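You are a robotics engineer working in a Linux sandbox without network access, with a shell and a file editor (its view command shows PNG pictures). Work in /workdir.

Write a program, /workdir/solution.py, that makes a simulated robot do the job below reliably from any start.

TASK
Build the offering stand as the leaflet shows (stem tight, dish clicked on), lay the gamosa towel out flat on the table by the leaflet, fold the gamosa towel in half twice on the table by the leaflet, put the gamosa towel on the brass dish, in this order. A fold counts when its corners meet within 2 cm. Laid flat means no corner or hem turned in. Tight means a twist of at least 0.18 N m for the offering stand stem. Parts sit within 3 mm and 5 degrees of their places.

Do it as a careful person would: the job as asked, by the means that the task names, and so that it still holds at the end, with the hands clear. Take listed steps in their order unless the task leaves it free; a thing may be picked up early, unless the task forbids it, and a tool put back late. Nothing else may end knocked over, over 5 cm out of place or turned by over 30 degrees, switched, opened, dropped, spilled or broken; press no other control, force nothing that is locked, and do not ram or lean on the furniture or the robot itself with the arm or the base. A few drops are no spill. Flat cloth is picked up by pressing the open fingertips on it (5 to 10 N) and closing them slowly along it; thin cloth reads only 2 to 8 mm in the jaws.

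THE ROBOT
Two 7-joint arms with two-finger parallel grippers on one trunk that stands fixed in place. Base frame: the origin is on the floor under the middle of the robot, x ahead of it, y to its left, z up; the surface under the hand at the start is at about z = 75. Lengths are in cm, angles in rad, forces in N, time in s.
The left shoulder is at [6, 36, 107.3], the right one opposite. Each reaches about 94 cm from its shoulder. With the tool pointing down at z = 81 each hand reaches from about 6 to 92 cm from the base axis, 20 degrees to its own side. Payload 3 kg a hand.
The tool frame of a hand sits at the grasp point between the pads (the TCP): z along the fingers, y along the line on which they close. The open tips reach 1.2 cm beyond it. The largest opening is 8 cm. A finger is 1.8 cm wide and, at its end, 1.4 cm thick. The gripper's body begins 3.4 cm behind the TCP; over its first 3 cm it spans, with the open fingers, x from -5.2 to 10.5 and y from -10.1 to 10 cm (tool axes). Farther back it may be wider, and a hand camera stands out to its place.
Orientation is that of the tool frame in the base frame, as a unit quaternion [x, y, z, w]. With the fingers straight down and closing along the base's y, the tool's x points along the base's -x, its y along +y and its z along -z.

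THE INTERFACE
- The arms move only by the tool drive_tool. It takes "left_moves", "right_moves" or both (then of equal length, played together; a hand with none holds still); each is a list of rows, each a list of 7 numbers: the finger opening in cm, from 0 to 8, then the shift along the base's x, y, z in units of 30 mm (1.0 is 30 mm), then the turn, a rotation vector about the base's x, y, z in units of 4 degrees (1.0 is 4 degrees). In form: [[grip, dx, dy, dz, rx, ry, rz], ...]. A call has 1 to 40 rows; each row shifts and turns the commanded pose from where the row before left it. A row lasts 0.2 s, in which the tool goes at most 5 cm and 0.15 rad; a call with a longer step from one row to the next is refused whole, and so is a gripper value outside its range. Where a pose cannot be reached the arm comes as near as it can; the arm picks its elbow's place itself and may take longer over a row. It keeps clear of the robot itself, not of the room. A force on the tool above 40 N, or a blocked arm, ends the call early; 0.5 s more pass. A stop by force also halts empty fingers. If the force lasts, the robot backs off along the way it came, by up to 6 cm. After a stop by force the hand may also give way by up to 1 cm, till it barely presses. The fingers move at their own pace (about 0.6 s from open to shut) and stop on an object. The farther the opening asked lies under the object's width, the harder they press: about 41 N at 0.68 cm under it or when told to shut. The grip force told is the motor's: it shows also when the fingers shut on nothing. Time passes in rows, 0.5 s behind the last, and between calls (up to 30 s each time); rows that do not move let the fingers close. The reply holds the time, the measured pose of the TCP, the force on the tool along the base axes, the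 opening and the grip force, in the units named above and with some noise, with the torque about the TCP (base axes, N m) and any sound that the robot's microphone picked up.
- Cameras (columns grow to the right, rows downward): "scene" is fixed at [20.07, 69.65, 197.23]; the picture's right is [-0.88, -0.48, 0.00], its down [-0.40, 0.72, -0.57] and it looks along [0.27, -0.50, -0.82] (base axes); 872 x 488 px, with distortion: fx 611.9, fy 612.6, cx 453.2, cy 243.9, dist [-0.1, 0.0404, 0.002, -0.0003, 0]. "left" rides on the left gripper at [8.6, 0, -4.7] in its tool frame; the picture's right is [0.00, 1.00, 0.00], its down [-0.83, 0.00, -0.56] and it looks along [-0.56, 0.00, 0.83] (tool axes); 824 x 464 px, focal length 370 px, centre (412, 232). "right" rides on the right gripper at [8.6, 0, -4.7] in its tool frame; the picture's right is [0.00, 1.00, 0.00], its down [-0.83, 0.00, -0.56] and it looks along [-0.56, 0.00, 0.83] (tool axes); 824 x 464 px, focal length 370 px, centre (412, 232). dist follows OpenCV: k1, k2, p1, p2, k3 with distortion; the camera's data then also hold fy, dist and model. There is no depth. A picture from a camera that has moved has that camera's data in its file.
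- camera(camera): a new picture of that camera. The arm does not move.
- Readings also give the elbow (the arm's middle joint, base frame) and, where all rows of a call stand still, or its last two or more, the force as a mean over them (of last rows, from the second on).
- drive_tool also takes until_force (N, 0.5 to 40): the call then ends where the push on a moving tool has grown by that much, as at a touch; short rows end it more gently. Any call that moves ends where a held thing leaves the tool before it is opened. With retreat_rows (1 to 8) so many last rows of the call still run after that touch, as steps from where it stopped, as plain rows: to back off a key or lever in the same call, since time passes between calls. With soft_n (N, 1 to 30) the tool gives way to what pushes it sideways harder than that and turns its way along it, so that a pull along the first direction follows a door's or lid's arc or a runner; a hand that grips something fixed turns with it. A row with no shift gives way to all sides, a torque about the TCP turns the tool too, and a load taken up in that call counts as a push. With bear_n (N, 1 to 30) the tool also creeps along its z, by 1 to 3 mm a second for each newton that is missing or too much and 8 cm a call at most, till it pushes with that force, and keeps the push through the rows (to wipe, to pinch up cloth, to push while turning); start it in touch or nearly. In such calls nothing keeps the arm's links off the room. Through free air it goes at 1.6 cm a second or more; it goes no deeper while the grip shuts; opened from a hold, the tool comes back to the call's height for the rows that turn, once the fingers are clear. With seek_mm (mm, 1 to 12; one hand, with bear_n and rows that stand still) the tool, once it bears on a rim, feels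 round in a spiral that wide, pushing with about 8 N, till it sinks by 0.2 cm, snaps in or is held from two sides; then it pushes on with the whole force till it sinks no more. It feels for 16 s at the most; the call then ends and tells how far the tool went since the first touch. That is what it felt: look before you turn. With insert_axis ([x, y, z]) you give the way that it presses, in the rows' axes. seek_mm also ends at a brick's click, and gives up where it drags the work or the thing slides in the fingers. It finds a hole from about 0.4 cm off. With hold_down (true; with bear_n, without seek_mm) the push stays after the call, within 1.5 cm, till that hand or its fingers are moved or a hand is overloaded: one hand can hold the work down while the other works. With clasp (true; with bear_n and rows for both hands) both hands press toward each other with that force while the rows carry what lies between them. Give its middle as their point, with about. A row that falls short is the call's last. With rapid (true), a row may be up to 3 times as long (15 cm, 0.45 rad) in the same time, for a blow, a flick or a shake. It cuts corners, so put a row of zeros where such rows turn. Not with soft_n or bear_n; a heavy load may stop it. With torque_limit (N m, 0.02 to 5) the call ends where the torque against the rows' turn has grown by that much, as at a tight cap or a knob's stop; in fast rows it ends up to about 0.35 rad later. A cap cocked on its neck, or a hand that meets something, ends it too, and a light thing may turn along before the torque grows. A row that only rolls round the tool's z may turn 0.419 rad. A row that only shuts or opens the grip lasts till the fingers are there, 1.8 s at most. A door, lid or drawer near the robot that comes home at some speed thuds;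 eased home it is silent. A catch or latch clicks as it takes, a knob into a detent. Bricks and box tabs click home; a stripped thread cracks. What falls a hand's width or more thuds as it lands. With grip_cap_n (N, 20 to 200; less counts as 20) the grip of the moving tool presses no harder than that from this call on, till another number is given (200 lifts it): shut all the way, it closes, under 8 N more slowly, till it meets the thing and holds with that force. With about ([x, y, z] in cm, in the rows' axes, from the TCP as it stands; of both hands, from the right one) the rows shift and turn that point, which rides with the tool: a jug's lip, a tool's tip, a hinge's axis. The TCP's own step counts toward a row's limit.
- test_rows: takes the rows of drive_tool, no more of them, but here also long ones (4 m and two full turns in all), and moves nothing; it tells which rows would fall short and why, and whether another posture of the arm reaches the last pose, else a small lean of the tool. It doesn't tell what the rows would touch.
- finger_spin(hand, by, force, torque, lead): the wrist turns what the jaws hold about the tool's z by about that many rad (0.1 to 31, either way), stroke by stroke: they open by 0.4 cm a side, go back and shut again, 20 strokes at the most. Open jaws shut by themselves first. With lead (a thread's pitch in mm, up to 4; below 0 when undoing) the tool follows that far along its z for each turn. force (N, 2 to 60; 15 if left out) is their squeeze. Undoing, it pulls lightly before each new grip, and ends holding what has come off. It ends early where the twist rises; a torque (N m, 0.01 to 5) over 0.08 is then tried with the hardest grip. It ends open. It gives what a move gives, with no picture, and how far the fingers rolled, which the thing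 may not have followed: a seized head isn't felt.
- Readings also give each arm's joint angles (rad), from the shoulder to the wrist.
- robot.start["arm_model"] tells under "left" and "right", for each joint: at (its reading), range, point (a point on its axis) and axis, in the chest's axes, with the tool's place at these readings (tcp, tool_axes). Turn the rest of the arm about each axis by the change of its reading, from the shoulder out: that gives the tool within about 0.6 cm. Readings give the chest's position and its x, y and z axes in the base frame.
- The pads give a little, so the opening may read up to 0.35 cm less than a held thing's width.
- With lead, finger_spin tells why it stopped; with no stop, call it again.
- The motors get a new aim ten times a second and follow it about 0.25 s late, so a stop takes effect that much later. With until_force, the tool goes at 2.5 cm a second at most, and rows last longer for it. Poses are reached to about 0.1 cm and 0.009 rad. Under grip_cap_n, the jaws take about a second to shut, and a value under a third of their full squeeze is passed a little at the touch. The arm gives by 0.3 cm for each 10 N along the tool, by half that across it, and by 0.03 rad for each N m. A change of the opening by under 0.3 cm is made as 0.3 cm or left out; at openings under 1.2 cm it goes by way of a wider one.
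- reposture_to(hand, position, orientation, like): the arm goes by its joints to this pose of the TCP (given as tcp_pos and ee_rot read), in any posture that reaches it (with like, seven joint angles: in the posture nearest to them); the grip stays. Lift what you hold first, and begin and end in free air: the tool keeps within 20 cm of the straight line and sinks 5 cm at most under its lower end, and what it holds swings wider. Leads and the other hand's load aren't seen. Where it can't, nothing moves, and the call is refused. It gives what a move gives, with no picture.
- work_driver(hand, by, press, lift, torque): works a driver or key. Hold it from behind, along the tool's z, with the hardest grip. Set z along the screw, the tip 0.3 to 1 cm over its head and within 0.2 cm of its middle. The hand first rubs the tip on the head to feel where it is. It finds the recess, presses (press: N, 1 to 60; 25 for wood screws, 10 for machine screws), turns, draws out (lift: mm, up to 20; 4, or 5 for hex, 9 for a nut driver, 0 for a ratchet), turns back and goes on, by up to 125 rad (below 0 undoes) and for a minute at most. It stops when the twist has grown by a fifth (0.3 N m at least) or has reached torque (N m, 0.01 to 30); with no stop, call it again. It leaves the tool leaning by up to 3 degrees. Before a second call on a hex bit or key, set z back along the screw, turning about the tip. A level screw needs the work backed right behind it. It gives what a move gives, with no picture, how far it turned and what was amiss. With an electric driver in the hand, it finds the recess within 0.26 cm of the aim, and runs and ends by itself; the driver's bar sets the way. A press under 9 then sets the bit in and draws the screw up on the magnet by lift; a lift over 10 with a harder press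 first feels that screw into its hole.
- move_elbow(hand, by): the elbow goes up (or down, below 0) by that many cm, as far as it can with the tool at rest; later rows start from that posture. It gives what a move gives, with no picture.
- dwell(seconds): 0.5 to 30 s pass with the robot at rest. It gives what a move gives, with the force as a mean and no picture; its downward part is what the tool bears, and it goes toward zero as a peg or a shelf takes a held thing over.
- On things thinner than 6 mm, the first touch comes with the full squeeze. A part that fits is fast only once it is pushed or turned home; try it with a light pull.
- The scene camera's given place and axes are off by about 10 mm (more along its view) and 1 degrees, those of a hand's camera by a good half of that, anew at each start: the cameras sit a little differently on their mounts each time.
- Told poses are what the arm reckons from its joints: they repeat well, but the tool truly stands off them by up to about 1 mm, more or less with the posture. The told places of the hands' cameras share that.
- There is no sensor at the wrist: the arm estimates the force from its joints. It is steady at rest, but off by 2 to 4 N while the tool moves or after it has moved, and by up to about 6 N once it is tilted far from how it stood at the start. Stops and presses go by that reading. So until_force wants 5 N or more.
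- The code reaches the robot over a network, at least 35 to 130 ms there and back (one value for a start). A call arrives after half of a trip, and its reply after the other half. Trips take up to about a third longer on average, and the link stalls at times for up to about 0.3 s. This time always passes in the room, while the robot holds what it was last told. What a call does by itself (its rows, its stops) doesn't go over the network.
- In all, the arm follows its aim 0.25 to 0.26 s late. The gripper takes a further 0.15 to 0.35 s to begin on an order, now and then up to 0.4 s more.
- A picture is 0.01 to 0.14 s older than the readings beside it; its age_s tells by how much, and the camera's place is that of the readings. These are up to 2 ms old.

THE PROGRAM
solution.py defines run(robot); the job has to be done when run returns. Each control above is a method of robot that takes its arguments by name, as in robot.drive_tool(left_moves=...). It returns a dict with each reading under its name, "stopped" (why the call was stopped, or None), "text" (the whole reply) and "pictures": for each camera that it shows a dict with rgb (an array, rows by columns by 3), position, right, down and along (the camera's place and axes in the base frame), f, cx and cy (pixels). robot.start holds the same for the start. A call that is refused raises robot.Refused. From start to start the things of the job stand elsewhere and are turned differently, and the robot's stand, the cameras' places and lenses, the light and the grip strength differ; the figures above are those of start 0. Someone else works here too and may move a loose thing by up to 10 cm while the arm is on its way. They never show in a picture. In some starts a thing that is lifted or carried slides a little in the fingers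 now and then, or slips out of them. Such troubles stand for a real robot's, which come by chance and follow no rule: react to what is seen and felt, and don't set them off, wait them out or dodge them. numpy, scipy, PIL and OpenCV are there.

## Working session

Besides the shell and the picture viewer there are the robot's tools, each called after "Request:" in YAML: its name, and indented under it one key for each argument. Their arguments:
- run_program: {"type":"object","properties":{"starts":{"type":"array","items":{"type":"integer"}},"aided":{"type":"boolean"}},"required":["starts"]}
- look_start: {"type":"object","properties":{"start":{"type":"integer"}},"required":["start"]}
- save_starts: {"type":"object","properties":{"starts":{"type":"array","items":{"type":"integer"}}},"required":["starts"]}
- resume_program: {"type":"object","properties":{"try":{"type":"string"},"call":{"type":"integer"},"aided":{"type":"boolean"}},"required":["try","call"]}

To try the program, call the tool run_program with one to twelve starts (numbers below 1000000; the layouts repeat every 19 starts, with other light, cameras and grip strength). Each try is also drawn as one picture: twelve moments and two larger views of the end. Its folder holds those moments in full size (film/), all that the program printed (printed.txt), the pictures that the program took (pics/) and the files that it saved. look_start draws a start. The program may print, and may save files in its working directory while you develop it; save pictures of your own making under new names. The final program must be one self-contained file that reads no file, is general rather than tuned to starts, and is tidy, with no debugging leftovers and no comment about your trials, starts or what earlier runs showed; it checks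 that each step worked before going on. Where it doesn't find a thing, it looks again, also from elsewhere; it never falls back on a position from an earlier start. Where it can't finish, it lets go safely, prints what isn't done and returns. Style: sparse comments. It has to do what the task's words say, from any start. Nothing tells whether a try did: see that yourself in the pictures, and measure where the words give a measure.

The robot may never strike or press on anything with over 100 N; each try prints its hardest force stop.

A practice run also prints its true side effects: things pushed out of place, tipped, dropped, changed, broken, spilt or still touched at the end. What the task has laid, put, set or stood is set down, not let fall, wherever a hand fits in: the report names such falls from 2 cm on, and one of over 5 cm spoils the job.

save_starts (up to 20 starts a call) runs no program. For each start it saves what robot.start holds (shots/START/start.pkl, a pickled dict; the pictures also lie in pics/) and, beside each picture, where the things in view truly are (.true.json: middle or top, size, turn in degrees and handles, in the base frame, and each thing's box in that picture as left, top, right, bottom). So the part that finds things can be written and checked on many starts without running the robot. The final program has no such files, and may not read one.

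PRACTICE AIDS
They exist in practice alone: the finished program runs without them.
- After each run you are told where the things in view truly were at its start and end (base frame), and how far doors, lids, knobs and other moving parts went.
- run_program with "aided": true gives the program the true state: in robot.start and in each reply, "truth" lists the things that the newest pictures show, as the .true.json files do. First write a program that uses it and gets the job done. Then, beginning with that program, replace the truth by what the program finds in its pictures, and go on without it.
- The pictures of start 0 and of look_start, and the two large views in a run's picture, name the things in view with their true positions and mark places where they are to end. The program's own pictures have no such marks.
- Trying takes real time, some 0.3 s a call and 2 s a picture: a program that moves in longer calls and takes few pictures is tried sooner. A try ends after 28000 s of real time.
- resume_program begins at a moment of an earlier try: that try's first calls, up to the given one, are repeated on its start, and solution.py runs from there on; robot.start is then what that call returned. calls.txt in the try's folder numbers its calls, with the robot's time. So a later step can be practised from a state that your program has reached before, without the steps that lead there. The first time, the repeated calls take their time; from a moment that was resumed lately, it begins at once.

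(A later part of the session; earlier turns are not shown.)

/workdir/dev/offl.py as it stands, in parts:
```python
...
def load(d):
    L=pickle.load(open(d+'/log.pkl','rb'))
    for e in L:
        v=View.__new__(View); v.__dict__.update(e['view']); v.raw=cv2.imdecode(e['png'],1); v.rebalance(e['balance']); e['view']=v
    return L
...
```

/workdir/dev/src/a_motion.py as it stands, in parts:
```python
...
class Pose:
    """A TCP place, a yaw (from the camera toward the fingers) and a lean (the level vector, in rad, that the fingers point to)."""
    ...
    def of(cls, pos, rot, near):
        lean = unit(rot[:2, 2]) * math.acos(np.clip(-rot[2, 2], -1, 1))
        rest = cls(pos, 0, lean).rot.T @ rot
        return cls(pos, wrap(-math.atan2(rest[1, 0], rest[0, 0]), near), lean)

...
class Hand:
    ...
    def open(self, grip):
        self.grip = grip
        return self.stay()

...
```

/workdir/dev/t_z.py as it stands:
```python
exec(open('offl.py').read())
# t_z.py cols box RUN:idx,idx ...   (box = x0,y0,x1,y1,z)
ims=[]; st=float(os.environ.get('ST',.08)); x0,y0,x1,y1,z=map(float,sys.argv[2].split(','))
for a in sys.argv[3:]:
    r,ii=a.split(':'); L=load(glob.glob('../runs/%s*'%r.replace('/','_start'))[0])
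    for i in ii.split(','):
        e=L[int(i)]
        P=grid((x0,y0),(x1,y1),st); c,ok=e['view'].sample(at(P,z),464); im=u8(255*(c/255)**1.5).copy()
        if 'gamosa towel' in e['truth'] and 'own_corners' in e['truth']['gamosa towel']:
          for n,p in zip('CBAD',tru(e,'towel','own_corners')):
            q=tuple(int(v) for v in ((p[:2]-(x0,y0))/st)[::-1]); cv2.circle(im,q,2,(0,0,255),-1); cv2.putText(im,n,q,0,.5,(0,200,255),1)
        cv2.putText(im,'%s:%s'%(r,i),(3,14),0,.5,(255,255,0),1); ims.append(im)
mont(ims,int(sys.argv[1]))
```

```bash
cd /workdir/dev; ST=.1 python3 t_z.py 6 -4,-6,22,24,75.3 129/172:47 129/173:55 129/177:46 129/187:65 129/171:61 129/174:47 129/172:48 129/173:56 129/177:47 129/187:66 129/171:62 129/174:48
```

```text
(no output)
```

View /workdir/tmp/a.png

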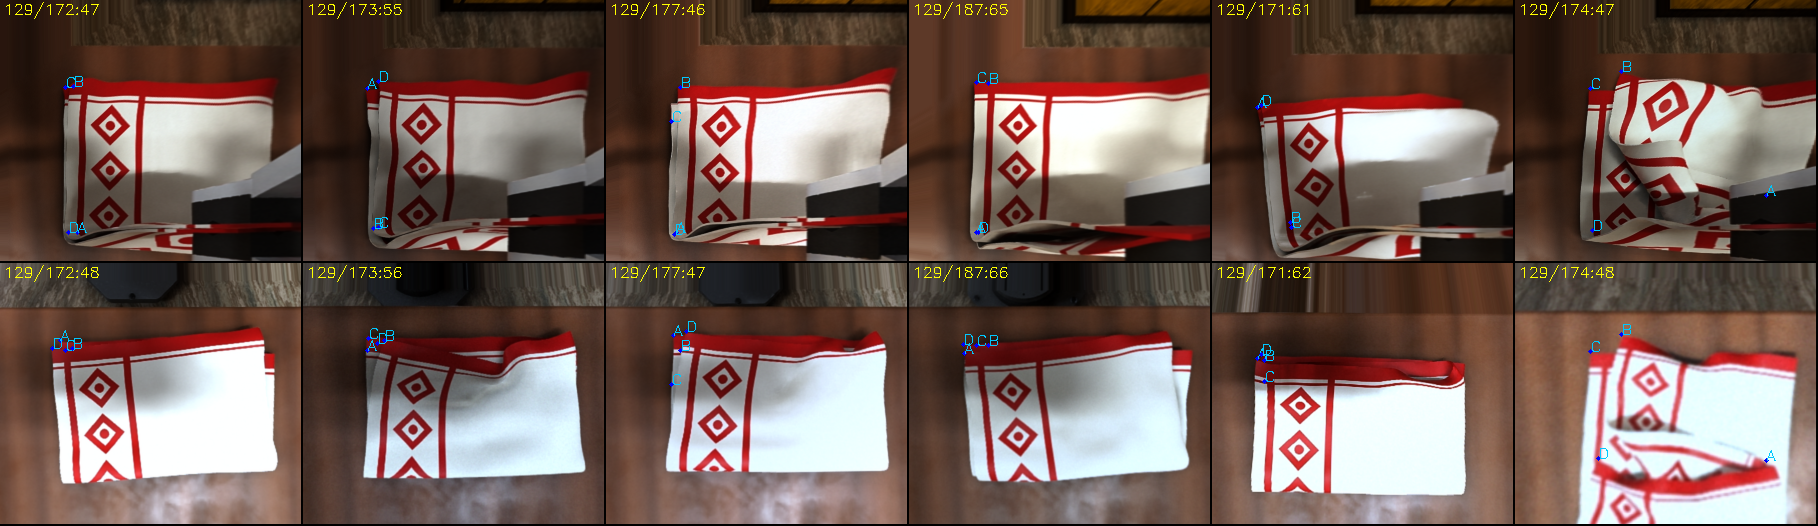

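```bash
cd /workdir/dev; ST=.08 python3 t_z.py 7 3,9,23,30,75.2 129/173:40,41,42,43,48,49 129/172:41 129/175:58,59,60,61,47,48 129/187:40 129/177:40,41 129/178:41,42 129/171:52,53 129/174:39; python3 - <<'EOF'
exec(open('offl.py').read())
for r,ii in (('173',(40,41,42,43,48,49)),('172',(41,)),('175',(58,59,47,48)),('177',(40,41)),('178',(41,42)),('171',(52,53)),('187',(40,))):
    L=pickle.load(open('../runs/129_start%s/log.pkl'%r,'rb'))
    for i in ii:
        p=Pose.of(L[i]['pos'],L[i]['rot'],0); print(r,i,'yaw%.0f'%math.degrees(p.yaw),np.degrees(p.lean).round(), end=' | ')
EOF
```

```text
173 40 yaw18 [ 0. -0.] | 173 41 yaw19 [-0. -0.] | 173 42 yaw15 [0. 0.] | 173 43 yaw16 [0. 0.] | 173 48 yaw33 [ 0. -0.] | 173 49 yaw36 [-0. -0.] | 172 41 yaw29 [0. 0.] | 175 58 yaw29 [-0. -0.] | 175 59 yaw29 [-0. -0.] | 175 47 yaw25 [ 0. -0.] | 175 48 yaw26 [-0.  0.] | 177 40 yaw31 [0. 0.] | 177 41 yaw32 [-0. -0.] | 178 41 yaw28 [ 0. -0.] | 178 42 yaw30 [ 0. -0.] | 171 52 yaw25 [14.  8.] | 171 53 yaw31 [13.  9.] | 187 40 yaw31 [-0. -0.] | 
```

View /workdir/tmp/a.png

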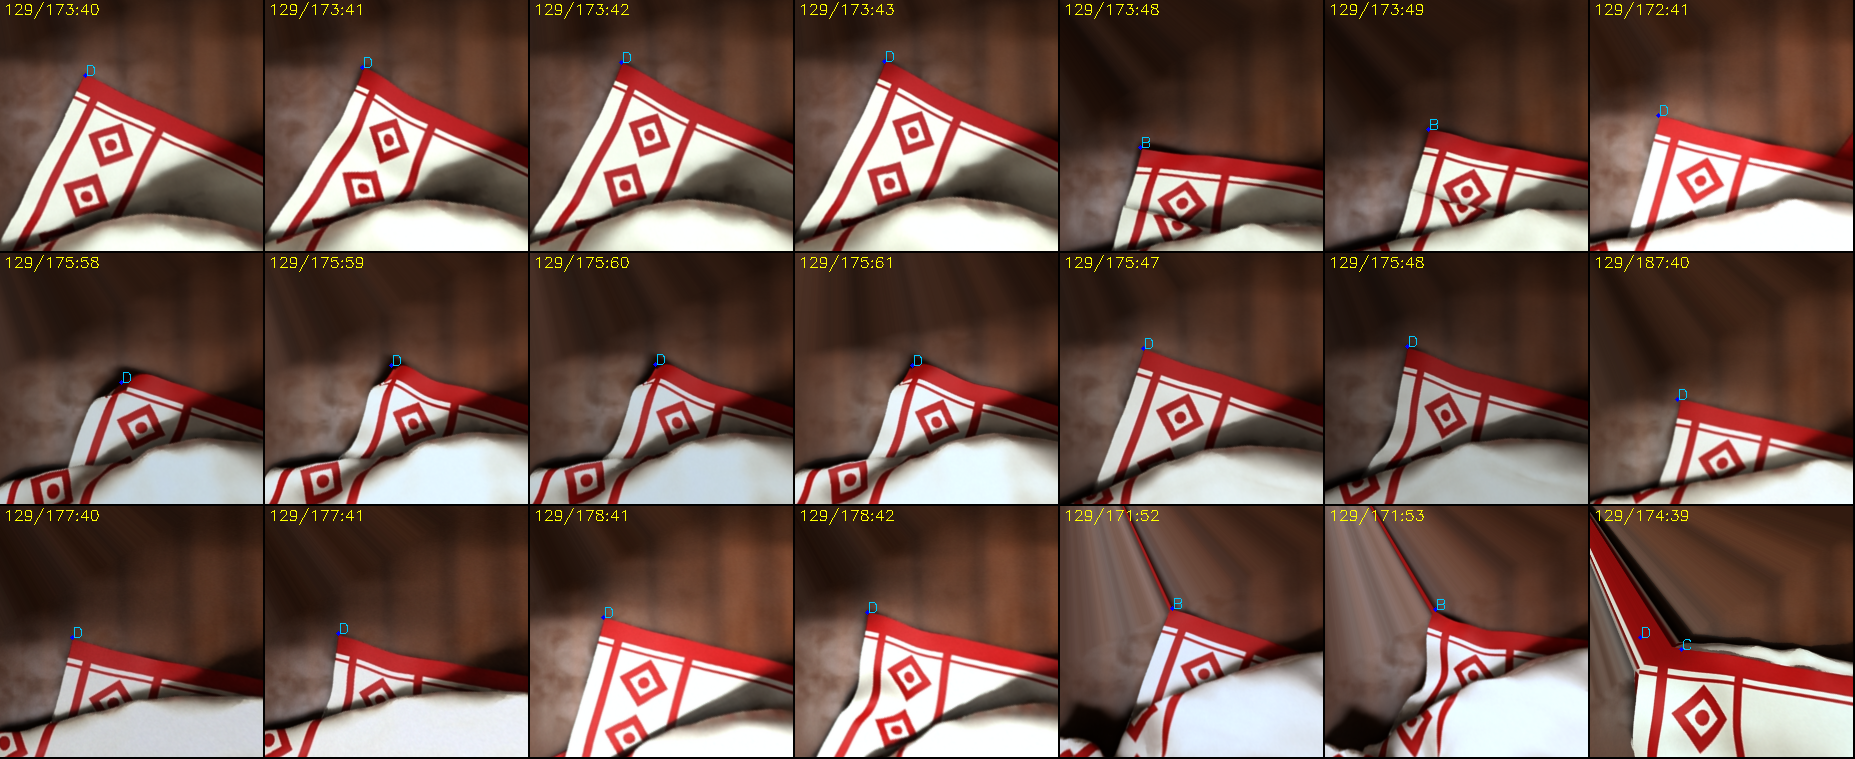

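```bash
cd /workdir/dev; ST=.17 python3 t_z.py 6 -4,-12,36,44,75.2 129/171:49,54 129/178:43,54,56 129/174:40,72 129/187:57 129/184:46,48 129/176:66 129/180:67 129/171:67,68,69,70 129/175:55 129/178:66; cat ../runs/129_start184/printed.txt | head -8 | cut -c1-700
```

```text
Could not put the stem on the rod: the stem was not between the fingers.
STATE 212 {'dish': [25.96, -28.16]} real 406 cpu 17 drive_ 148/320s camera 42/42s repost 3/8s test_r 19/11s robot 335 <17.6,12.0R0.9> ot18,12R <17.5,12.5R0.5 8.9,17.4L0.4> p0.26 <12.3,17.9L0.9> <16.5,25.1R0.3> p0.20 span34.9/0.26/0.20 
 W268 57 lay 27.9,-3.5,75.1 27.9,37.7,75.1 2.8,37.5,75.4 2.6,-2.7,75.1 0.95 76.9  <2.5,-2.6L1.0 28.0,37.9L1.0 27.7,-3.6R1.0 2.8,38.1R0.7> b0.15 b0.00 b0.19 b0.34 p0.26/0.00 Starting over with the towel: the middle of the towel was not caught.
<27.8,37.5L1.0 27.8,-3.2R1.0 1.5,35.8R1.0 1.4,-0.7L1.0> ot28,-3R <1.9,35.3R0.9 3.3,26.9L0.3> curl2.2,35.6:1.0 p0.30 <1.5,-0.9L1.0 3.3,7.7R0.3> curl1.5,-0.5:1.0 p0.26 span35.1/0.30/0.26 
 W340 01 lay 30.0,-3.7,75.1 29.6,38.0,75.1 3.0,37.5,75.5 3.3,-3.2,75.1 1.0 75.6  <30.1,-3.7R1.0 29.8,38.0L1.0 3.3,-3.1L1.0 3.1,37.6R0.9> b-0.18 b-0.06 b0.13 b0.44 p0.23/0.23 
 W368 02 fold_across 29.4,4.4,75.2 28.9,5.1,75.1 2.3,5.8,75.1 2.7,5.2,75.1 0.51 76.7  PAIRS 0.7 0.9 tc3.0,5.5@88:1.0 out29.4,4.7 top29.3,4.8 chk1.0 out2.5,5.5 top3.1,5.5 chk0.8 tc-3.8,5.6@60:1.0 
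 W378 03 draw_out 19.1,-8.0,75.2 18.9,-7.2,75.1 -3.6,6.2,73.3 -3.6,5.6,73.6 0.51 76.7  PAIRS 0.7 0.8 c0.26 
  !call 390 a pose was out of reach [('l', [6.5, 19.8, 76.4], 4.49)] ['left hand out of reach, approached as far as the arm can: row 7 (row 7: the arm would meet the other arm; short by 0.3 cm and 0.0 rad)']
```

View /workdir/tmp/a.png

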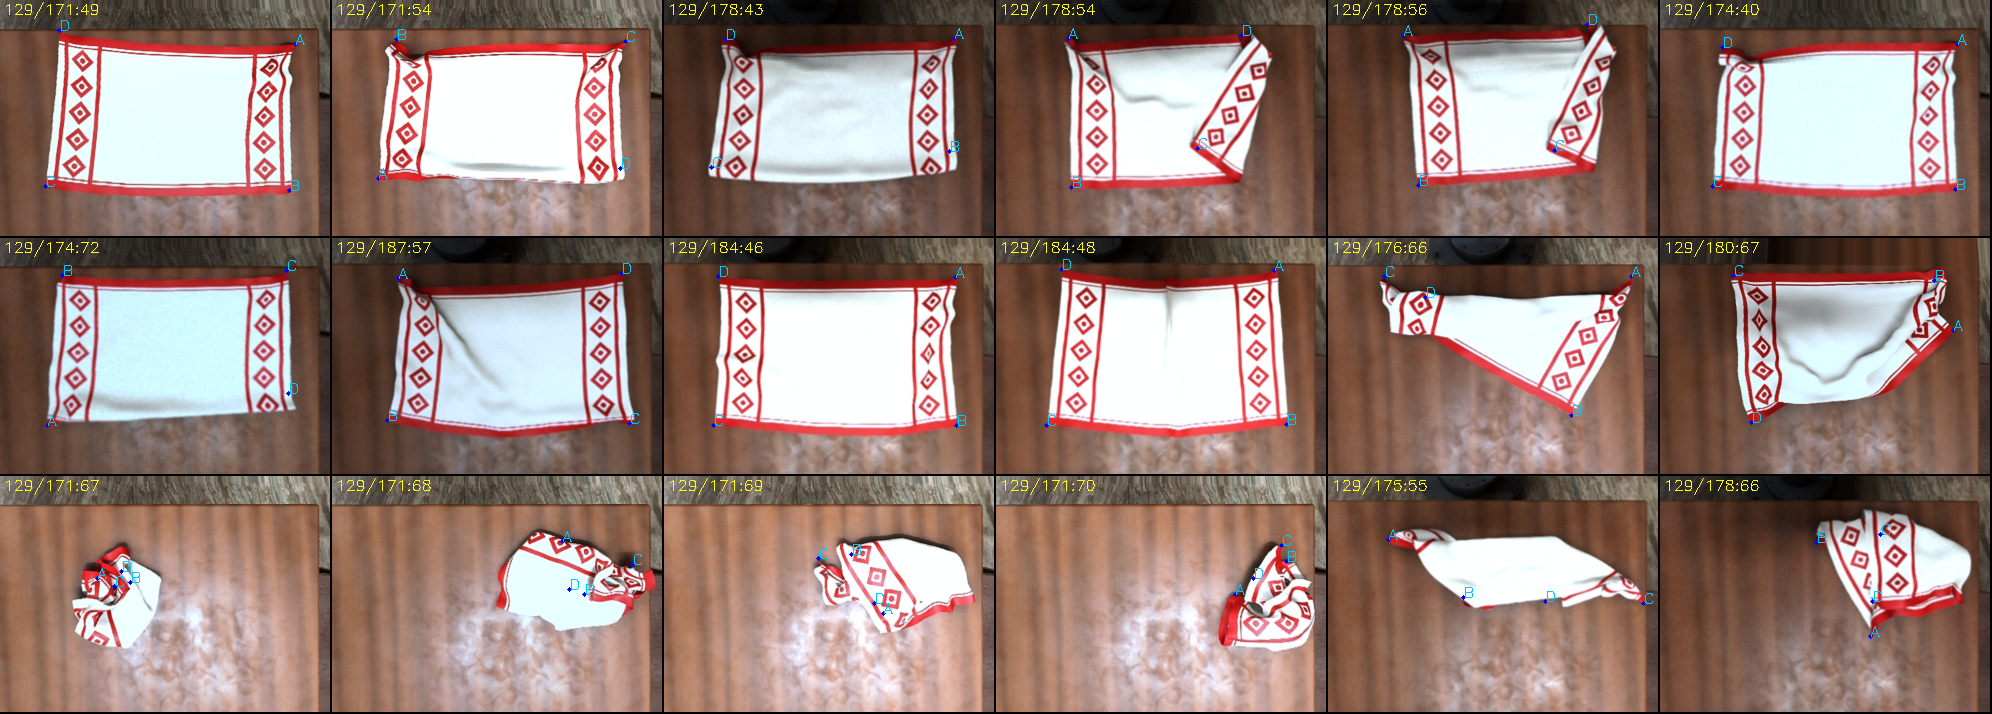

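```bash
cd /workdir/dev; wc -l src/*; cat src/a_motion.py
```

```text
  349 src/a_motion.py
  160 src/b_view.py
   34 src/c_survey.py
  115 src/d_parts.py
  386 src/e_stand.py
  199 src/f_cloth.py
  530 src/g_towel.py
   16 src/h_run.py
 1789 total
"""Builds the offering stand, lays the gamosa flat, folds it twice and puts it on the dish.

After a first survey everything is reckoned in the table's frame: the origin lies under the middle
of its near edge, x points to the leaflet, y to the left. Lengths are in cm.
"""
import itertools
import math
from contextlib import suppress
from math import radians as rad

import cv2
import numpy as np
from scipy.ndimage import binary_fill_holes
from scipy.optimize import least_squares, minimize
from scipy.spatial.transform import Rotation

TABLE = 75.0
HALF_WIDTH = 42.0
LEAFLET = 37.8
DISH_RADIUS, DISH_FLOOR = 16.3, 91.55
TIP = 1.23
CAMERA_AT = np.array([8.6, 0.0, -4.7])
CAMERA_LEAN = rad(34.2)
PAD_CORNER = np.array([0.9, 4.92, 0.92])
FINGER_ROW = 320
UP = np.array([0.0, 0.0, 1.0])
DOWN = np.diag([-1.0, 1.0, -1.0])


class Trouble(Exception):
    """A step did not work out and may be tried again."""


class Bump(Trouble):
    """The arm met more force than it allows."""


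class Short(Trouble):
    """The arm could not reach a pose."""


class Stuck(Exception):
    """The job cannot go on."""


def norm(v):
    return float(np.linalg.norm(v))


def unit(v):
    return np.asarray(v, float) / max(norm(v), 1e-9)


def at(xy, z):
    xy = np.asarray(xy, float)[..., :2]
    return np.concatenate([xy, np.full_like(xy[..., :1], z)], -1)


def heading(angle):
    return np.stack([np.cos(angle), np.sin(angle)], -1)


def around(count):
    return heading(np.arange(count) * math.tau / count)


def angle_of(v):
    return math.atan2(v[1], v[0])


def left_of(v):
    return np.array([-v[1], v[0]])


def wrap(angle, near=0.0):
    return near + (angle - near + math.pi) % math.tau - math.pi


def turned(vector):
    return Rotation.from_rotvec(vector).as_matrix()


def grid(low, high, step):
    return np.stack(np.meshgrid(*(np.arange(a, b + step / 2, step) for a, b in zip(low, high)), indexing='ij'), -1)


def ramp(value, low, high):
    return np.clip((value - low) / (high - low), 0, 1)


class Pose:
    """A TCP place, a yaw (from the camera toward the fingers) and a lean (the level vector, in rad, that the fingers point to)."""

    def __init__(self, pos, yaw, lean=(0.0, 0.0)):
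        self.pos, self.yaw, self.lean = np.array(pos, float), float(yaw), np.array(lean, float)

    @classmethod
    def of(cls, pos, rot, near):
        lean = unit(rot[:2, 2]) * math.acos(np.clip(-rot[2, 2], -1, 1))
        rest = cls(pos, 0, lean).rot.T @ rot
        return cls(pos, wrap(-math.atan2(rest[1, 0], rest[0, 0]), near), lean)

    @property
    def rot(self):
        return turned([self.lean[1], -self.lean[0], 0]) @ turned(UP * self.yaw) @ DOWN

    def to(self, pos):
        return Pose(pos, self.yaw, self.lean)

    def moved(self, shift):
        return self.to(self.pos + shift)

    def level(self, z):
        return self.to(at(self.pos, z))

    def distance(self, other):
        return norm(other.pos - self.pos) + 10 * (abs(other.yaw - self.yaw) + norm(other.lean - self.lean))

    def toward(self, other, part):
        return Pose(*(a + (b - a) * part for a, b in
                      ((self.pos, other.pos), (self.yaw, other.yaw), (self.lean, other.lean))))


def viewpoint(eye, yaw, tilt):
    """The pose that puts the hand camera at eye, looking tilt away from straight down toward yaw."""
    pose = Pose(eye, yaw, heading(yaw) * (tilt - CAMERA_LEAN))
    return pose.moved(-pose.rot @ CAMERA_AT)


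def hand_points(pose, grip):
    """Points on the outside of the fingers, the gripper and its camera."""
    fingers = [(x, grip / 2 + y, z) for x in (-0.9, 0.9) for y, z in ((0, 1.2), (1.4, 1.2), (1.6, -1), (2.6, -3))]
    body = [(x, y, z) for x in (-3.2, 3.2) for y in (0, 5, 10) for z in (-3.4, -9)] + [(-5.2, 0, -5), (7, 2, -3.4), (10.5, 3, -3.4)]
    half = np.array(fingers + body)
    return pose.pos + np.vstack([half, half * [1, -1, 1]]) @ pose.rot.T


class Hand:
    def __init__(self, rig, name):
        self.rig, self.name = rig, name
        self.side = 1 if name == 'left' else -1
        self.grip, self.yaw = 8.0, 0.0
        self.mount, self.balance, self.bias = np.zeros(6), np.ones(3), np.zeros(3)

    def reading(self, key):
        return self.rig.state[f'{self.name}_{key}']

    @property
    def pos(self):
        return self.rig.local(self.reading('tcp_pos')) + self.bias

    @property
    def rot(self):
        return self.rig.axes.T @ Rotation.from_quat(self.reading('ee_rot')).as_matrix()

    @property
    def pose(self):
        return Pose.of(self.pos, self.rot, self.yaw)

    @property
    def gap(self):
        return self.reading('finger_gap')

    @property
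    def force(self):
        return self.rig.axes.T @ self.rig.state.get(f'{self.name}_mean force', self.reading('force'))

    @property
    def shoulder(self):
        return self.rig.local([6.0, 36.0 * self.side, 107.3])

    def bearing(self, pos):
        return angle_of(pos[:2] - self.shoulder[:2])

    def easy_yaw(self, pos):
        """The yaw at which the wrist is in the middle of its range."""
        return self.bearing(pos) - self.side * rad(45)

    def stretch(self, pose):
        """How far the wrist is from the shoulder; the arm spans about 72."""
        axis = pose.rot[:, 2]
        offset = pose.pos - 20.7 * axis - self.shoulder
        return math.hypot(offset @ axis, norm(np.cross(offset, axis)) - 8.8)

    def reaching(self, pose, limit=68.0, out=None, least=0.0):
        """The pose, leant along the line from the shoulder or in a given direction as far as the reach needs."""
        out = (heading(self.bearing(pose.pos)) if out is None else out) * (1 if self.stretch(pose) > least else -1)
        for extra in np.radians(np.arange(0, 70, 2)):
            leant = Pose(pose.pos, pose.yaw, pose.lean + out * extra)
            if least < self.stretch(leant) < limit:
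                break
        return leant

    def move(self, *way, **options):
        return self.rig.move({self: way}, **options)

    def can(self, *way):
        return self.rig.can({self: way})

    def way_to(self, pose, height):
        now = self.pose
        return now.level(max(now.pos[2], height)), pose.level(max(pose.pos[2], height)), pose

    def rise(self, z):
        """Goes up to z, giving up some of its lean and yaw where the arm needs that."""
        now = self.pose
        if now.pos[2] > z - 0.5:
            return
        for ease, shift in itertools.product((0, 0.25, 0.6, 1), (0, 6, -6)):
            goal = now.toward(Pose(now.pos, self.easy_yaw(now.pos)), ease).to(at(now.pos[:2] + shift * heading(self.bearing(now.pos)), z))
            if self.can(goal):
                return self.move(goal, step=3)
        self.move(now.level(z))

    def straighten(self, place, z=104):
        """Lifts the hand and brings the arm to its usual posture over a place."""
        self.rise(z - 2)
        pose = Pose(at(place, z), self.easy_yaw(place))
        pose = self.reaching(pose.moved(at(heading(self.bearing(place)), 0) * max(40 - self.stretch(pose), 0)))
        self.rig.call('reposture_to', hand=self.name, position=(self.rig.origin + self.rig.axes @ pose.pos).tolist(),
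                      orientation=Rotation.from_matrix(self.rig.axes @ pose.rot).as_quat().tolist(),
                      like=[0.1, 0.0, 0.1, 2.0, 0.0, 1.1, -0.8])
        self.yaw = pose.yaw

    def flare(self):
        """Brings the elbow up and a little outward, where it is clear of the other arm."""
        for by in (30, -3):
            with suppress(Trouble):
                self.rig.call('move_elbow', hand=self.name, by=by)

    def park(self):
        self.straighten(self.rig.local([42, 42 * self.side, 0]), 114)

    def settle(self, pose):
        for _ in range(3):
            self.move(pose, step=2)
            if norm(self.pos - pose.pos) < 0.06:
                break

    def touch(self, shift, force=5, step=0.3):
        """Moves until something is felt; tells whether it was."""
        with suppress(Bump):
            return bool(self.move(self.pose.moved(shift), step=step, until_force=force)['stopped'])
        return True

    def stay(self, rows=1, **options):
        return self.rig.drive({self: [[self.grip] + [0.0] * 6] * rows}, **options)

    def open(self, grip):
        self.grip = grip
        return self.stay()

    def look(self):
        picture = self.rig.call('camera', camera=self.name)['pictures'][self.name]
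        return View(picture, self)


class Rig:
    def __init__(self, robot):
        self.robot, self.state = robot, robot.start
        self.origin, self.axes, self.dish = np.zeros(3), np.eye(3), None
        self.left, self.right = self.hands = Hand(self, 'left'), Hand(self, 'right')

    def local(self, point):
        return (np.asarray(point, float) - self.origin) @ self.axes

    def adopt_frame(self, origin, yaw):
        self.origin, self.axes = at(origin, 0), turned(UP * yaw)
        for hand in self.hands:
            hand.yaw -= yaw

    def call(self, control, **arguments):
        try:
            reply = getattr(self.robot, control)(**arguments)
        except self.robot.Refused as refusal:
            raise Trouble(f'{control} was refused: {refusal}')
        if 'left_tcp_pos' in reply:
            self.state = reply
        return reply

    def row(self, grip, a, b):
        spin = Rotation.from_matrix(b.rot @ a.rot.T).as_rotvec(degrees=True)
        return [float(v) for v in (grip, *self.axes @ (b.pos - a.pos) / 3, *self.axes @ spin / 4)]

    def paths(self, ways, step, turn):
        paths = {hand: [hand.pose] for hand in ways}
        for goals in zip(*ways.values()):
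            legs = [(path, path[-1], goal) for path, goal in zip(paths.values(), goals)]
            count = max(math.ceil(max(norm(b.pos - a.pos) / step, (abs(b.yaw - a.yaw) + norm(b.lean - a.lean)) / turn) - 0.01)
                        for _, a, b in legs)
            for path, a, b in legs:
                path += [a.toward(b, (i + 1) / count) for i in range(count)]
        return {hand: path if len(path) > 1 else path * 2 for hand, path in paths.items()}

    def rows(self, paths):
        return {hand: [self.row(hand.grip, a, b) for a, b in zip(path, path[1:])] for hand, path in paths.items()}

    def can(self, ways):
        rows = self.rows(self.paths(ways, 25, 0.7))
        return not self.grazes(ways) and 'fall short' not in self.call('test_rows', **{f'{hand.name}_moves': rows[hand] for hand in rows})['text']

    def drive(self, rows, **options):
        reply = self.call('drive_tool', **{f'{hand.name}_moves': rows[hand] for hand in rows}, **options)
        stop = reply['stopped'] or ''
        if 'left the tool' in stop:
            raise Trouble('it slipped out of the fingers')
        if 'passed its limit' in stop or 'blocked' in stop:
            raise Bump('the arm met something')
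        if 'out of reach' in reply['text']:
            raise Short('a pose was out of reach')
        return reply

    def headroom(self, pose, grip):
        """How far a hand in a pose stays from the finished stand's dish."""
        wrist = np.vstack([pose.pos + at(6 * around(8), -back) @ pose.rot.T for back in range(10, 26, 5)])
        points = np.vstack([hand_points(pose, grip), wrist])
        radius, z = np.linalg.norm(points[:, :2] - self.dish, axis=1), points[:, 2]
        return np.max([radius - DISH_RADIUS, z - np.interp(radius, (14, 15.4), (DISH_FLOOR - 2, DISH_FLOOR + 2)), 89 - z], 0).min()

    def grazes(self, ways):
        for hand, path in self.paths(ways, 2.5, 0.14).items() if self.dish is not None else ():
            rooms = [self.headroom(pose, hand.grip) for pose in path]
            if min(rooms) < min(rooms[0] - 0.1, 0.4):
                return True
        return False

    def move(self, ways, step=4.0, turn=0.14, retries=2, **options):
        if self.grazes(ways):
            raise Trouble('the way would graze the dish')
        paths = self.paths(ways, step, turn)
        for first in range(0, max(map(len, paths.values())) - 1, 40):
            part = {hand: path[first:first + 41] for hand, path in paths.items()}
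            for hand, path in part.items():
                hand.yaw = (min(pose.yaw for pose in path) + max(pose.yaw for pose in path)) / 2
            try:
                reply = self.drive(self.rows(part), **options)
            except Short:
                misses = sum(np.array([pose.distance(hand.pose) for pose in path]) for hand, path in paths.items())
                if misses[-1] < 0.8:
                    return self.state
                if not retries:
                    raise
                for hand in self.hands:
                    hand.flare()
                rest = min(first + misses[first:first + 41].argmin() + 1, len(misses) - 1)
                return self.move({hand: path[rest:] for hand, path in paths.items()}, step, turn, retries - 1, **options)
            if reply['stopped']:
                break
        return reply
```

```bash
cd /workdir/dev; cat src/f_cloth.py; cat src/h_run.py
```

```text
def red(colours):
    """How red each place of a map is against the reddest near it; wood, white and glare give none."""
    excess = np.maximum(colours[..., 0] - colours[..., 1] - 2 * np.maximum(colours[..., 1] - colours[..., 2], 0), 0)
    return ramp(excess / np.maximum(cv2.dilate(excess, disc(1)), 0.3 * colours[..., 0] + 10), 0.25, 0.65)


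def white(colours):
    green, blue, _ = chroma(colours)
    return ramp(green, -0.06, -0.02) * ramp(blue, -0.2, -0.12)


def disc(width):
    return cv2.getStructuringElement(cv2.MORPH_ELLIPSE, (2 * round(width / 2 / Sheet.STEP) + 1,) * 2)


class Corner:
    """A corner of the towel: its tip, and the directions of the red long hem and of the white end from there."""
    DIAMOND = np.array([4.3, 4.1])
    PRINT = [(grid(low, high, 0.2).reshape(-1, 2), is_red) for low, high, is_red in (
        ((0.3, 0.3), (1.7, 1.1), True), ((2.0, 0.3), (4.0, 1.1), True), ((1.6, 1.8), (1.6, 3.6), True),
        ((-0.9, 0.2), (-0.3, 1.4), False), ((0.2, -0.9), (3.6, -0.3), False), ((0.3, 1.9), (0.9, 3.5), False),
        ((2.3, 1.9), (3.1, 2.9), False))]

    def __init__(self, tip, hem, end, score=1.0, curled=False):
        self.tip, self.hem, self.end, self.score, self.curled = tip, hem, end, score, curled
        self.inward = unit(hem + end)
        self.side = 1 if end @ left_of(hem) > 0 else -1

    @classmethod
    def facing(cls, tip, angle):
        """A corner of the folded towel, with its end running at an angle and its hem to the left of that."""
        return cls(np.array(tip, float), left_of(heading(angle)), heading(angle))

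    def spot(self, insets):
        return self.tip + np.asarray(insets) @ [self.hem, self.end]

    def middle(self, size):
        return self.spot(size / 2)


class Sheet:
    """The towel from above: a map of its red print, and the outline of all cloth that hangs together with it."""
    STEP = 0.125

    def __init__(self, view, low=(-2, -14), high=(LEAFLET - 0.5, HALF_WIDTH + 2), z=TABLE + 0.1):
        self.points = grid(low, high, self.STEP)
        colours, self.seen = view.sample(at(self.points, z))
        self.red = (red(colours) * self.seen).astype(np.float32)
        pale = white(colours) * self.seen
        pale *= (self.points[..., 0] > 0.8) | (colours[..., 1] > 0.8 * np.percentile(colours[..., 1] * pale, 98))
        cloth = (cv2.GaussianBlur(pale.astype(np.float32), (0, 0), 1) > 0.5) | (self.red > 0.5)
        cloth = cv2.morphologyEx(cv2.morphologyEx(cloth.astype(np.uint8), cv2.MORPH_CLOSE, disc(0.8)), cv2.MORPH_OPEN, disc(0.5))
        _, labels = cv2.connectedComponents(cloth)
        amounts = np.bincount(labels.ravel(), (self.red * cloth).ravel()) * self.STEP ** 2
        self.mask = binary_fill_holes((labels == amounts.argmax()) & (amounts.max() > 2))
        self.cloth = self.points[self.mask]
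        dot, gap, frame = (self.filtered([(np.vstack([radius * around(24) for radius in radii]), True)])
                           for radii in ((0.1, 0.25), (0.7,), (1.15, 1.25)))
        self.diamonds = np.minimum(dot, frame) - gap

    def filtered(self, pattern):
        half = round(4.5 / self.STEP)
        kernel = np.zeros((2 * half + 1,) * 2, np.float32)
        for spots, is_red in pattern:
            np.add.at(kernel, tuple(np.round(spots / self.STEP).astype(int).T + half), (1 if is_red else -1) / len(spots))
        return cv2.filter2D(self.red, -1, kernel, borderType=cv2.BORDER_CONSTANT)

    def amount(self, layer, points):
        index = ((points - self.points[0, 0]) / self.STEP)[..., ::-1].astype(np.float32)
        return cv2.remap(layer.astype(np.float32), index.reshape(-1, index.shape[-2], 2), None, cv2.INTER_LINEAR).reshape(index.shape[:-1])

    def refine_corner(self, tip, angle, turn):
        best = None
        for reach, twist in ((0.3, 8), (0.1, 3)):
            options = grid((-2,) * 4, (2,) * 4, 1).reshape(-1, 4) * [reach / 2, reach / 2, rad(twist) / 2, rad(twist)]
            options += [*tip, angle, angle + turn * math.pi / 2] if best is None else best
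            axes = heading(options[:, 2:])
            scores = np.prod([abs(self.amount(self.red, options[:, None, :2] + spots @ axes).mean(1) - (not is_red))
                              for spots, is_red in Corner.PRINT], 0) - 0.1 * abs((axes[:, 0] * axes[:, 1]).sum(1))
            best = options[scores.argmax()]
        axes = heading(best[2:])
        diamond = self.amount(self.diamonds, best[:2] + grid((3.6, 3.3), (5.2, 5.1), 0.1).reshape(-1, 2) @ axes).max()
        return Corner(best[:2], *axes, float(scores.max() * (0.5 + 0.5 * ramp(diamond, 0.2, 0.5))))

    def corners(self, least=0.6):
        """The corners that the print shows, the clearest first."""
        shapes = list(itertools.product(np.radians(np.arange(0, 360, 10)), (1, -1)))
        scores = np.array([self.filtered([(spots @ [heading(angle), turn * left_of(heading(angle))], is_red) for spots, is_red in Corner.PRINT])
                           for angle, turn in shapes])
        best, which = scores.max(0), scores.argmax(0)
        peaks = np.argwhere((best == cv2.dilate(best, disc(1))) & (best > 1.7) & (cv2.erode(self.seen.astype(np.uint8), disc(3), borderValue=0) > 0))
        found = [self.refine_corner(self.points[i, j], *shapes[which[i, j]]) for i, j in peaks]
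        found = sorted((corner for corner in found if corner.score > least), key=lambda corner: -corner.score)
        return [corner for i, corner in enumerate(found) if all(norm(corner.tip - other.tip) > 2 for other in found[:i])]

    def diamond_places(self):
        marks = cv2.GaussianBlur(self.diamonds, (0, 0), 1)
        return self.points[(marks == cv2.dilate(marks, disc(3))) & (marks > 0.25)]

    def curled_corners(self, goal, side):
        """Corners whose tips may stand up, told by a diamond beside a hem that runs roughly toward a goal."""
        found = []
        for diamond, extra in itertools.product(self.diamond_places(), np.radians(np.arange(-40, 41, 3))):
            hem = heading(angle_of(goal - diamond) + extra)
            axes = np.array([hem, side * left_of(hem)])
            tip = diamond - Corner.DIAMOND @ axes
            band, beside = (self.amount(self.red, tip + grid((4, low), (10, low + 0.6), 0.2) @ axes).mean() for low in (0.4, -1.1))
            found.append(Corner(tip, *axes, band - beside, curled=True))
        return sorted((corner for corner in found if corner.score > 0.85), key=lambda corner: -corner.score)

    def hem_corners(self, ahead):
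        """The corners of the long hem from which the towel runs ahead, told by their diamonds whatever the tips do."""
        pairs = [(a, b) for a, b in itertools.permutations(self.diamond_places(), 2) if a[1] - b[1] > 27 and norm(a - b) < 35]
        if not pairs:
            return []
        a, b = min(pairs, key=lambda pair: sum(pair) @ ahead)
        end = left_of(unit(b - a)) * np.sign(left_of(b - a) @ ahead)
        return [Corner(diamond - Corner.DIAMOND @ [hem, end], hem, end, curled=True) for diamond, hem in ((a, unit(b - a)), (b, unit(a - b)))
                if norm(self.edge(diamond, -end) - diamond) < 6]

    def again(self, corner):
        """A known corner as this picture shows it."""
        axes = np.array([corner.hem, corner.end])
        seen = self.corners(0.6 if corner.curled else 0.25) + self.curled_corners(corner.tip + 40 * corner.hem, corner.side)
        for other in seen + [Corner(diamond - Corner.DIAMOND @ axes, *axes, curled=True) for diamond in self.diamond_places()]:
            if other.side == corner.side and norm(other.tip - corner.tip) < 3.5:
                return other
        raise Trouble('the corner was lost from sight')

    def edge(self, point, direction):
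        """Where the cloth ends on the line from a point in a direction."""
        offsets = self.cloth - point
        offsets = offsets[abs(offsets @ left_of(direction)) < 1]
        if not len(offsets):
            raise Trouble('the edge of the towel was not found')
        return point + direction * np.percentile(offsets @ direction, 99.5)

    def bluntness(self, corner):
        """How far the outline at a corner stays behind the point where its two edges would meet."""
        axes = np.array([corner.hem, corner.end])
        offsets = (self.cloth - corner.tip) @ np.linalg.inv(axes)
        offsets = offsets[(offsets < 5.5).all(1)]
        edges = [offsets[offsets[:, 1 - i] > 2.5, i] for i in (0, 1)]
        if not all(map(len, edges)):
            return math.inf
        return (np.sort(offsets.sum(1))[:2].mean() - sum(np.percentile(edge, 1) for edge in edges)) / math.sqrt(2)

    def outer_tip(self):
        """The end of the red hem that sticks out farthest, taken as a corner however it is creased."""
        hems = self.points[cv2.morphologyEx((self.mask & (self.red > 0.5)).astype(np.uint8), cv2.MORPH_OPEN, disc(0.75)) > 0]
        if not len(hems):
            return []
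        tip = hems[(np.linalg.norm(hems - self.cloth.mean(0), axis=1) - 0.25 * hems[:, 1]).argmax()]
        near = self.mask & (np.linalg.norm(self.points - tip, axis=2) < 6)
        offsets = self.points[near] - tip
        inward = unit(offsets.mean(0))
        side = 1 if offsets @ left_of(inward) @ self.red[near] < 0 else -1
        return [Corner(tip, *heading(angle_of(inward) + side * np.radians([-45, 45])), score=0.0)]

    def hem_middle(self, tips, inward):
        """The middle of a long hem, halfway between the inner red bands."""
        bands = []
        for tip, other in (tips, tips[::-1]):
            line = tip + 2.8 * inward + np.outer(np.arange(5.9, 8.5, 0.05), unit(other - tip))
            weights = self.amount(self.red, line)
            if not 0.12 < weights.mean() < 0.5:
                raise Trouble('a band of the print is not where it should be')
            bands.append(weights @ line / weights.sum())
        return self.edge(np.mean(bands, 0), -inward)

    def tip(self, direction):
        """The outermost point of the cloth in a direction."""
        if not len(self.cloth):
            raise Trouble('the towel was not found')
        return self.cloth[np.argsort(self.cloth @ direction)[-3:]].mean(0)

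    def top_corner(self, toward):
        """The corner of a folded towel's top layer, told by the row of diamonds that runs from it roughly toward a direction."""
        pairs = [(a, b) for a, b in itertools.permutations(self.diamond_places(), 2) if abs(norm(b - a) - 4.5) < 0.7 and (b - a) @ toward > 0]
        if not pairs:
            raise Trouble('the top layer does not lie flat')
        first, second = min(pairs, key=lambda pair: pair[0] @ toward)
        end = unit(sum(b - a for a, b in pairs if unit(b - a) @ unit(second - first) > 0.95))
        return Corner.facing(first - Corner.DIAMOND @ [left_of(end), end], angle_of(end))

    def stack(self, hem, end):
        """At a stack of corners: the tip of their common outline, and that of the top layer, told by its first diamond."""
        axes = np.array([hem, end])
        hems = self.points[self.mask & (self.red > 0.5)] @ axes.T
        if not len(hems):
            raise Trouble('the towel was not found')
        outer = np.percentile(hems[(hems < hems[hems.sum(1).argmin()] + 2.5).all(1)], 3, axis=0) @ axes
        spots = grid((3, 2.3), (7.5, 6.5), 0.1).reshape(-1, 2)
        marks = self.amount(self.diamonds, outer + spots @ axes)
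        if marks.max() < 0.3:
            raise Trouble('the top corner does not lie flat')
        return outer, outer + np.maximum(spots[marks.argmax()] - Corner.DIAMOND, 0) @ axes


def run(robot):
    rig = Rig(robot)
    try:
        views = persist('find the table', lambda: survey(rig), lambda: [hand.park() for hand in rig.hands], 3)
        stand = Stand(rig)
        stand.build(views)
        rig.right.park()
        Towel(rig, stand.dish.place).serve()
    except (Stuck, Trouble) as step:
        print(f'Not done: {step}, and what follows it.')
    for hand in rig.hands:
        with suppress(Trouble):
            hand.open(8)
            hand.park()
```

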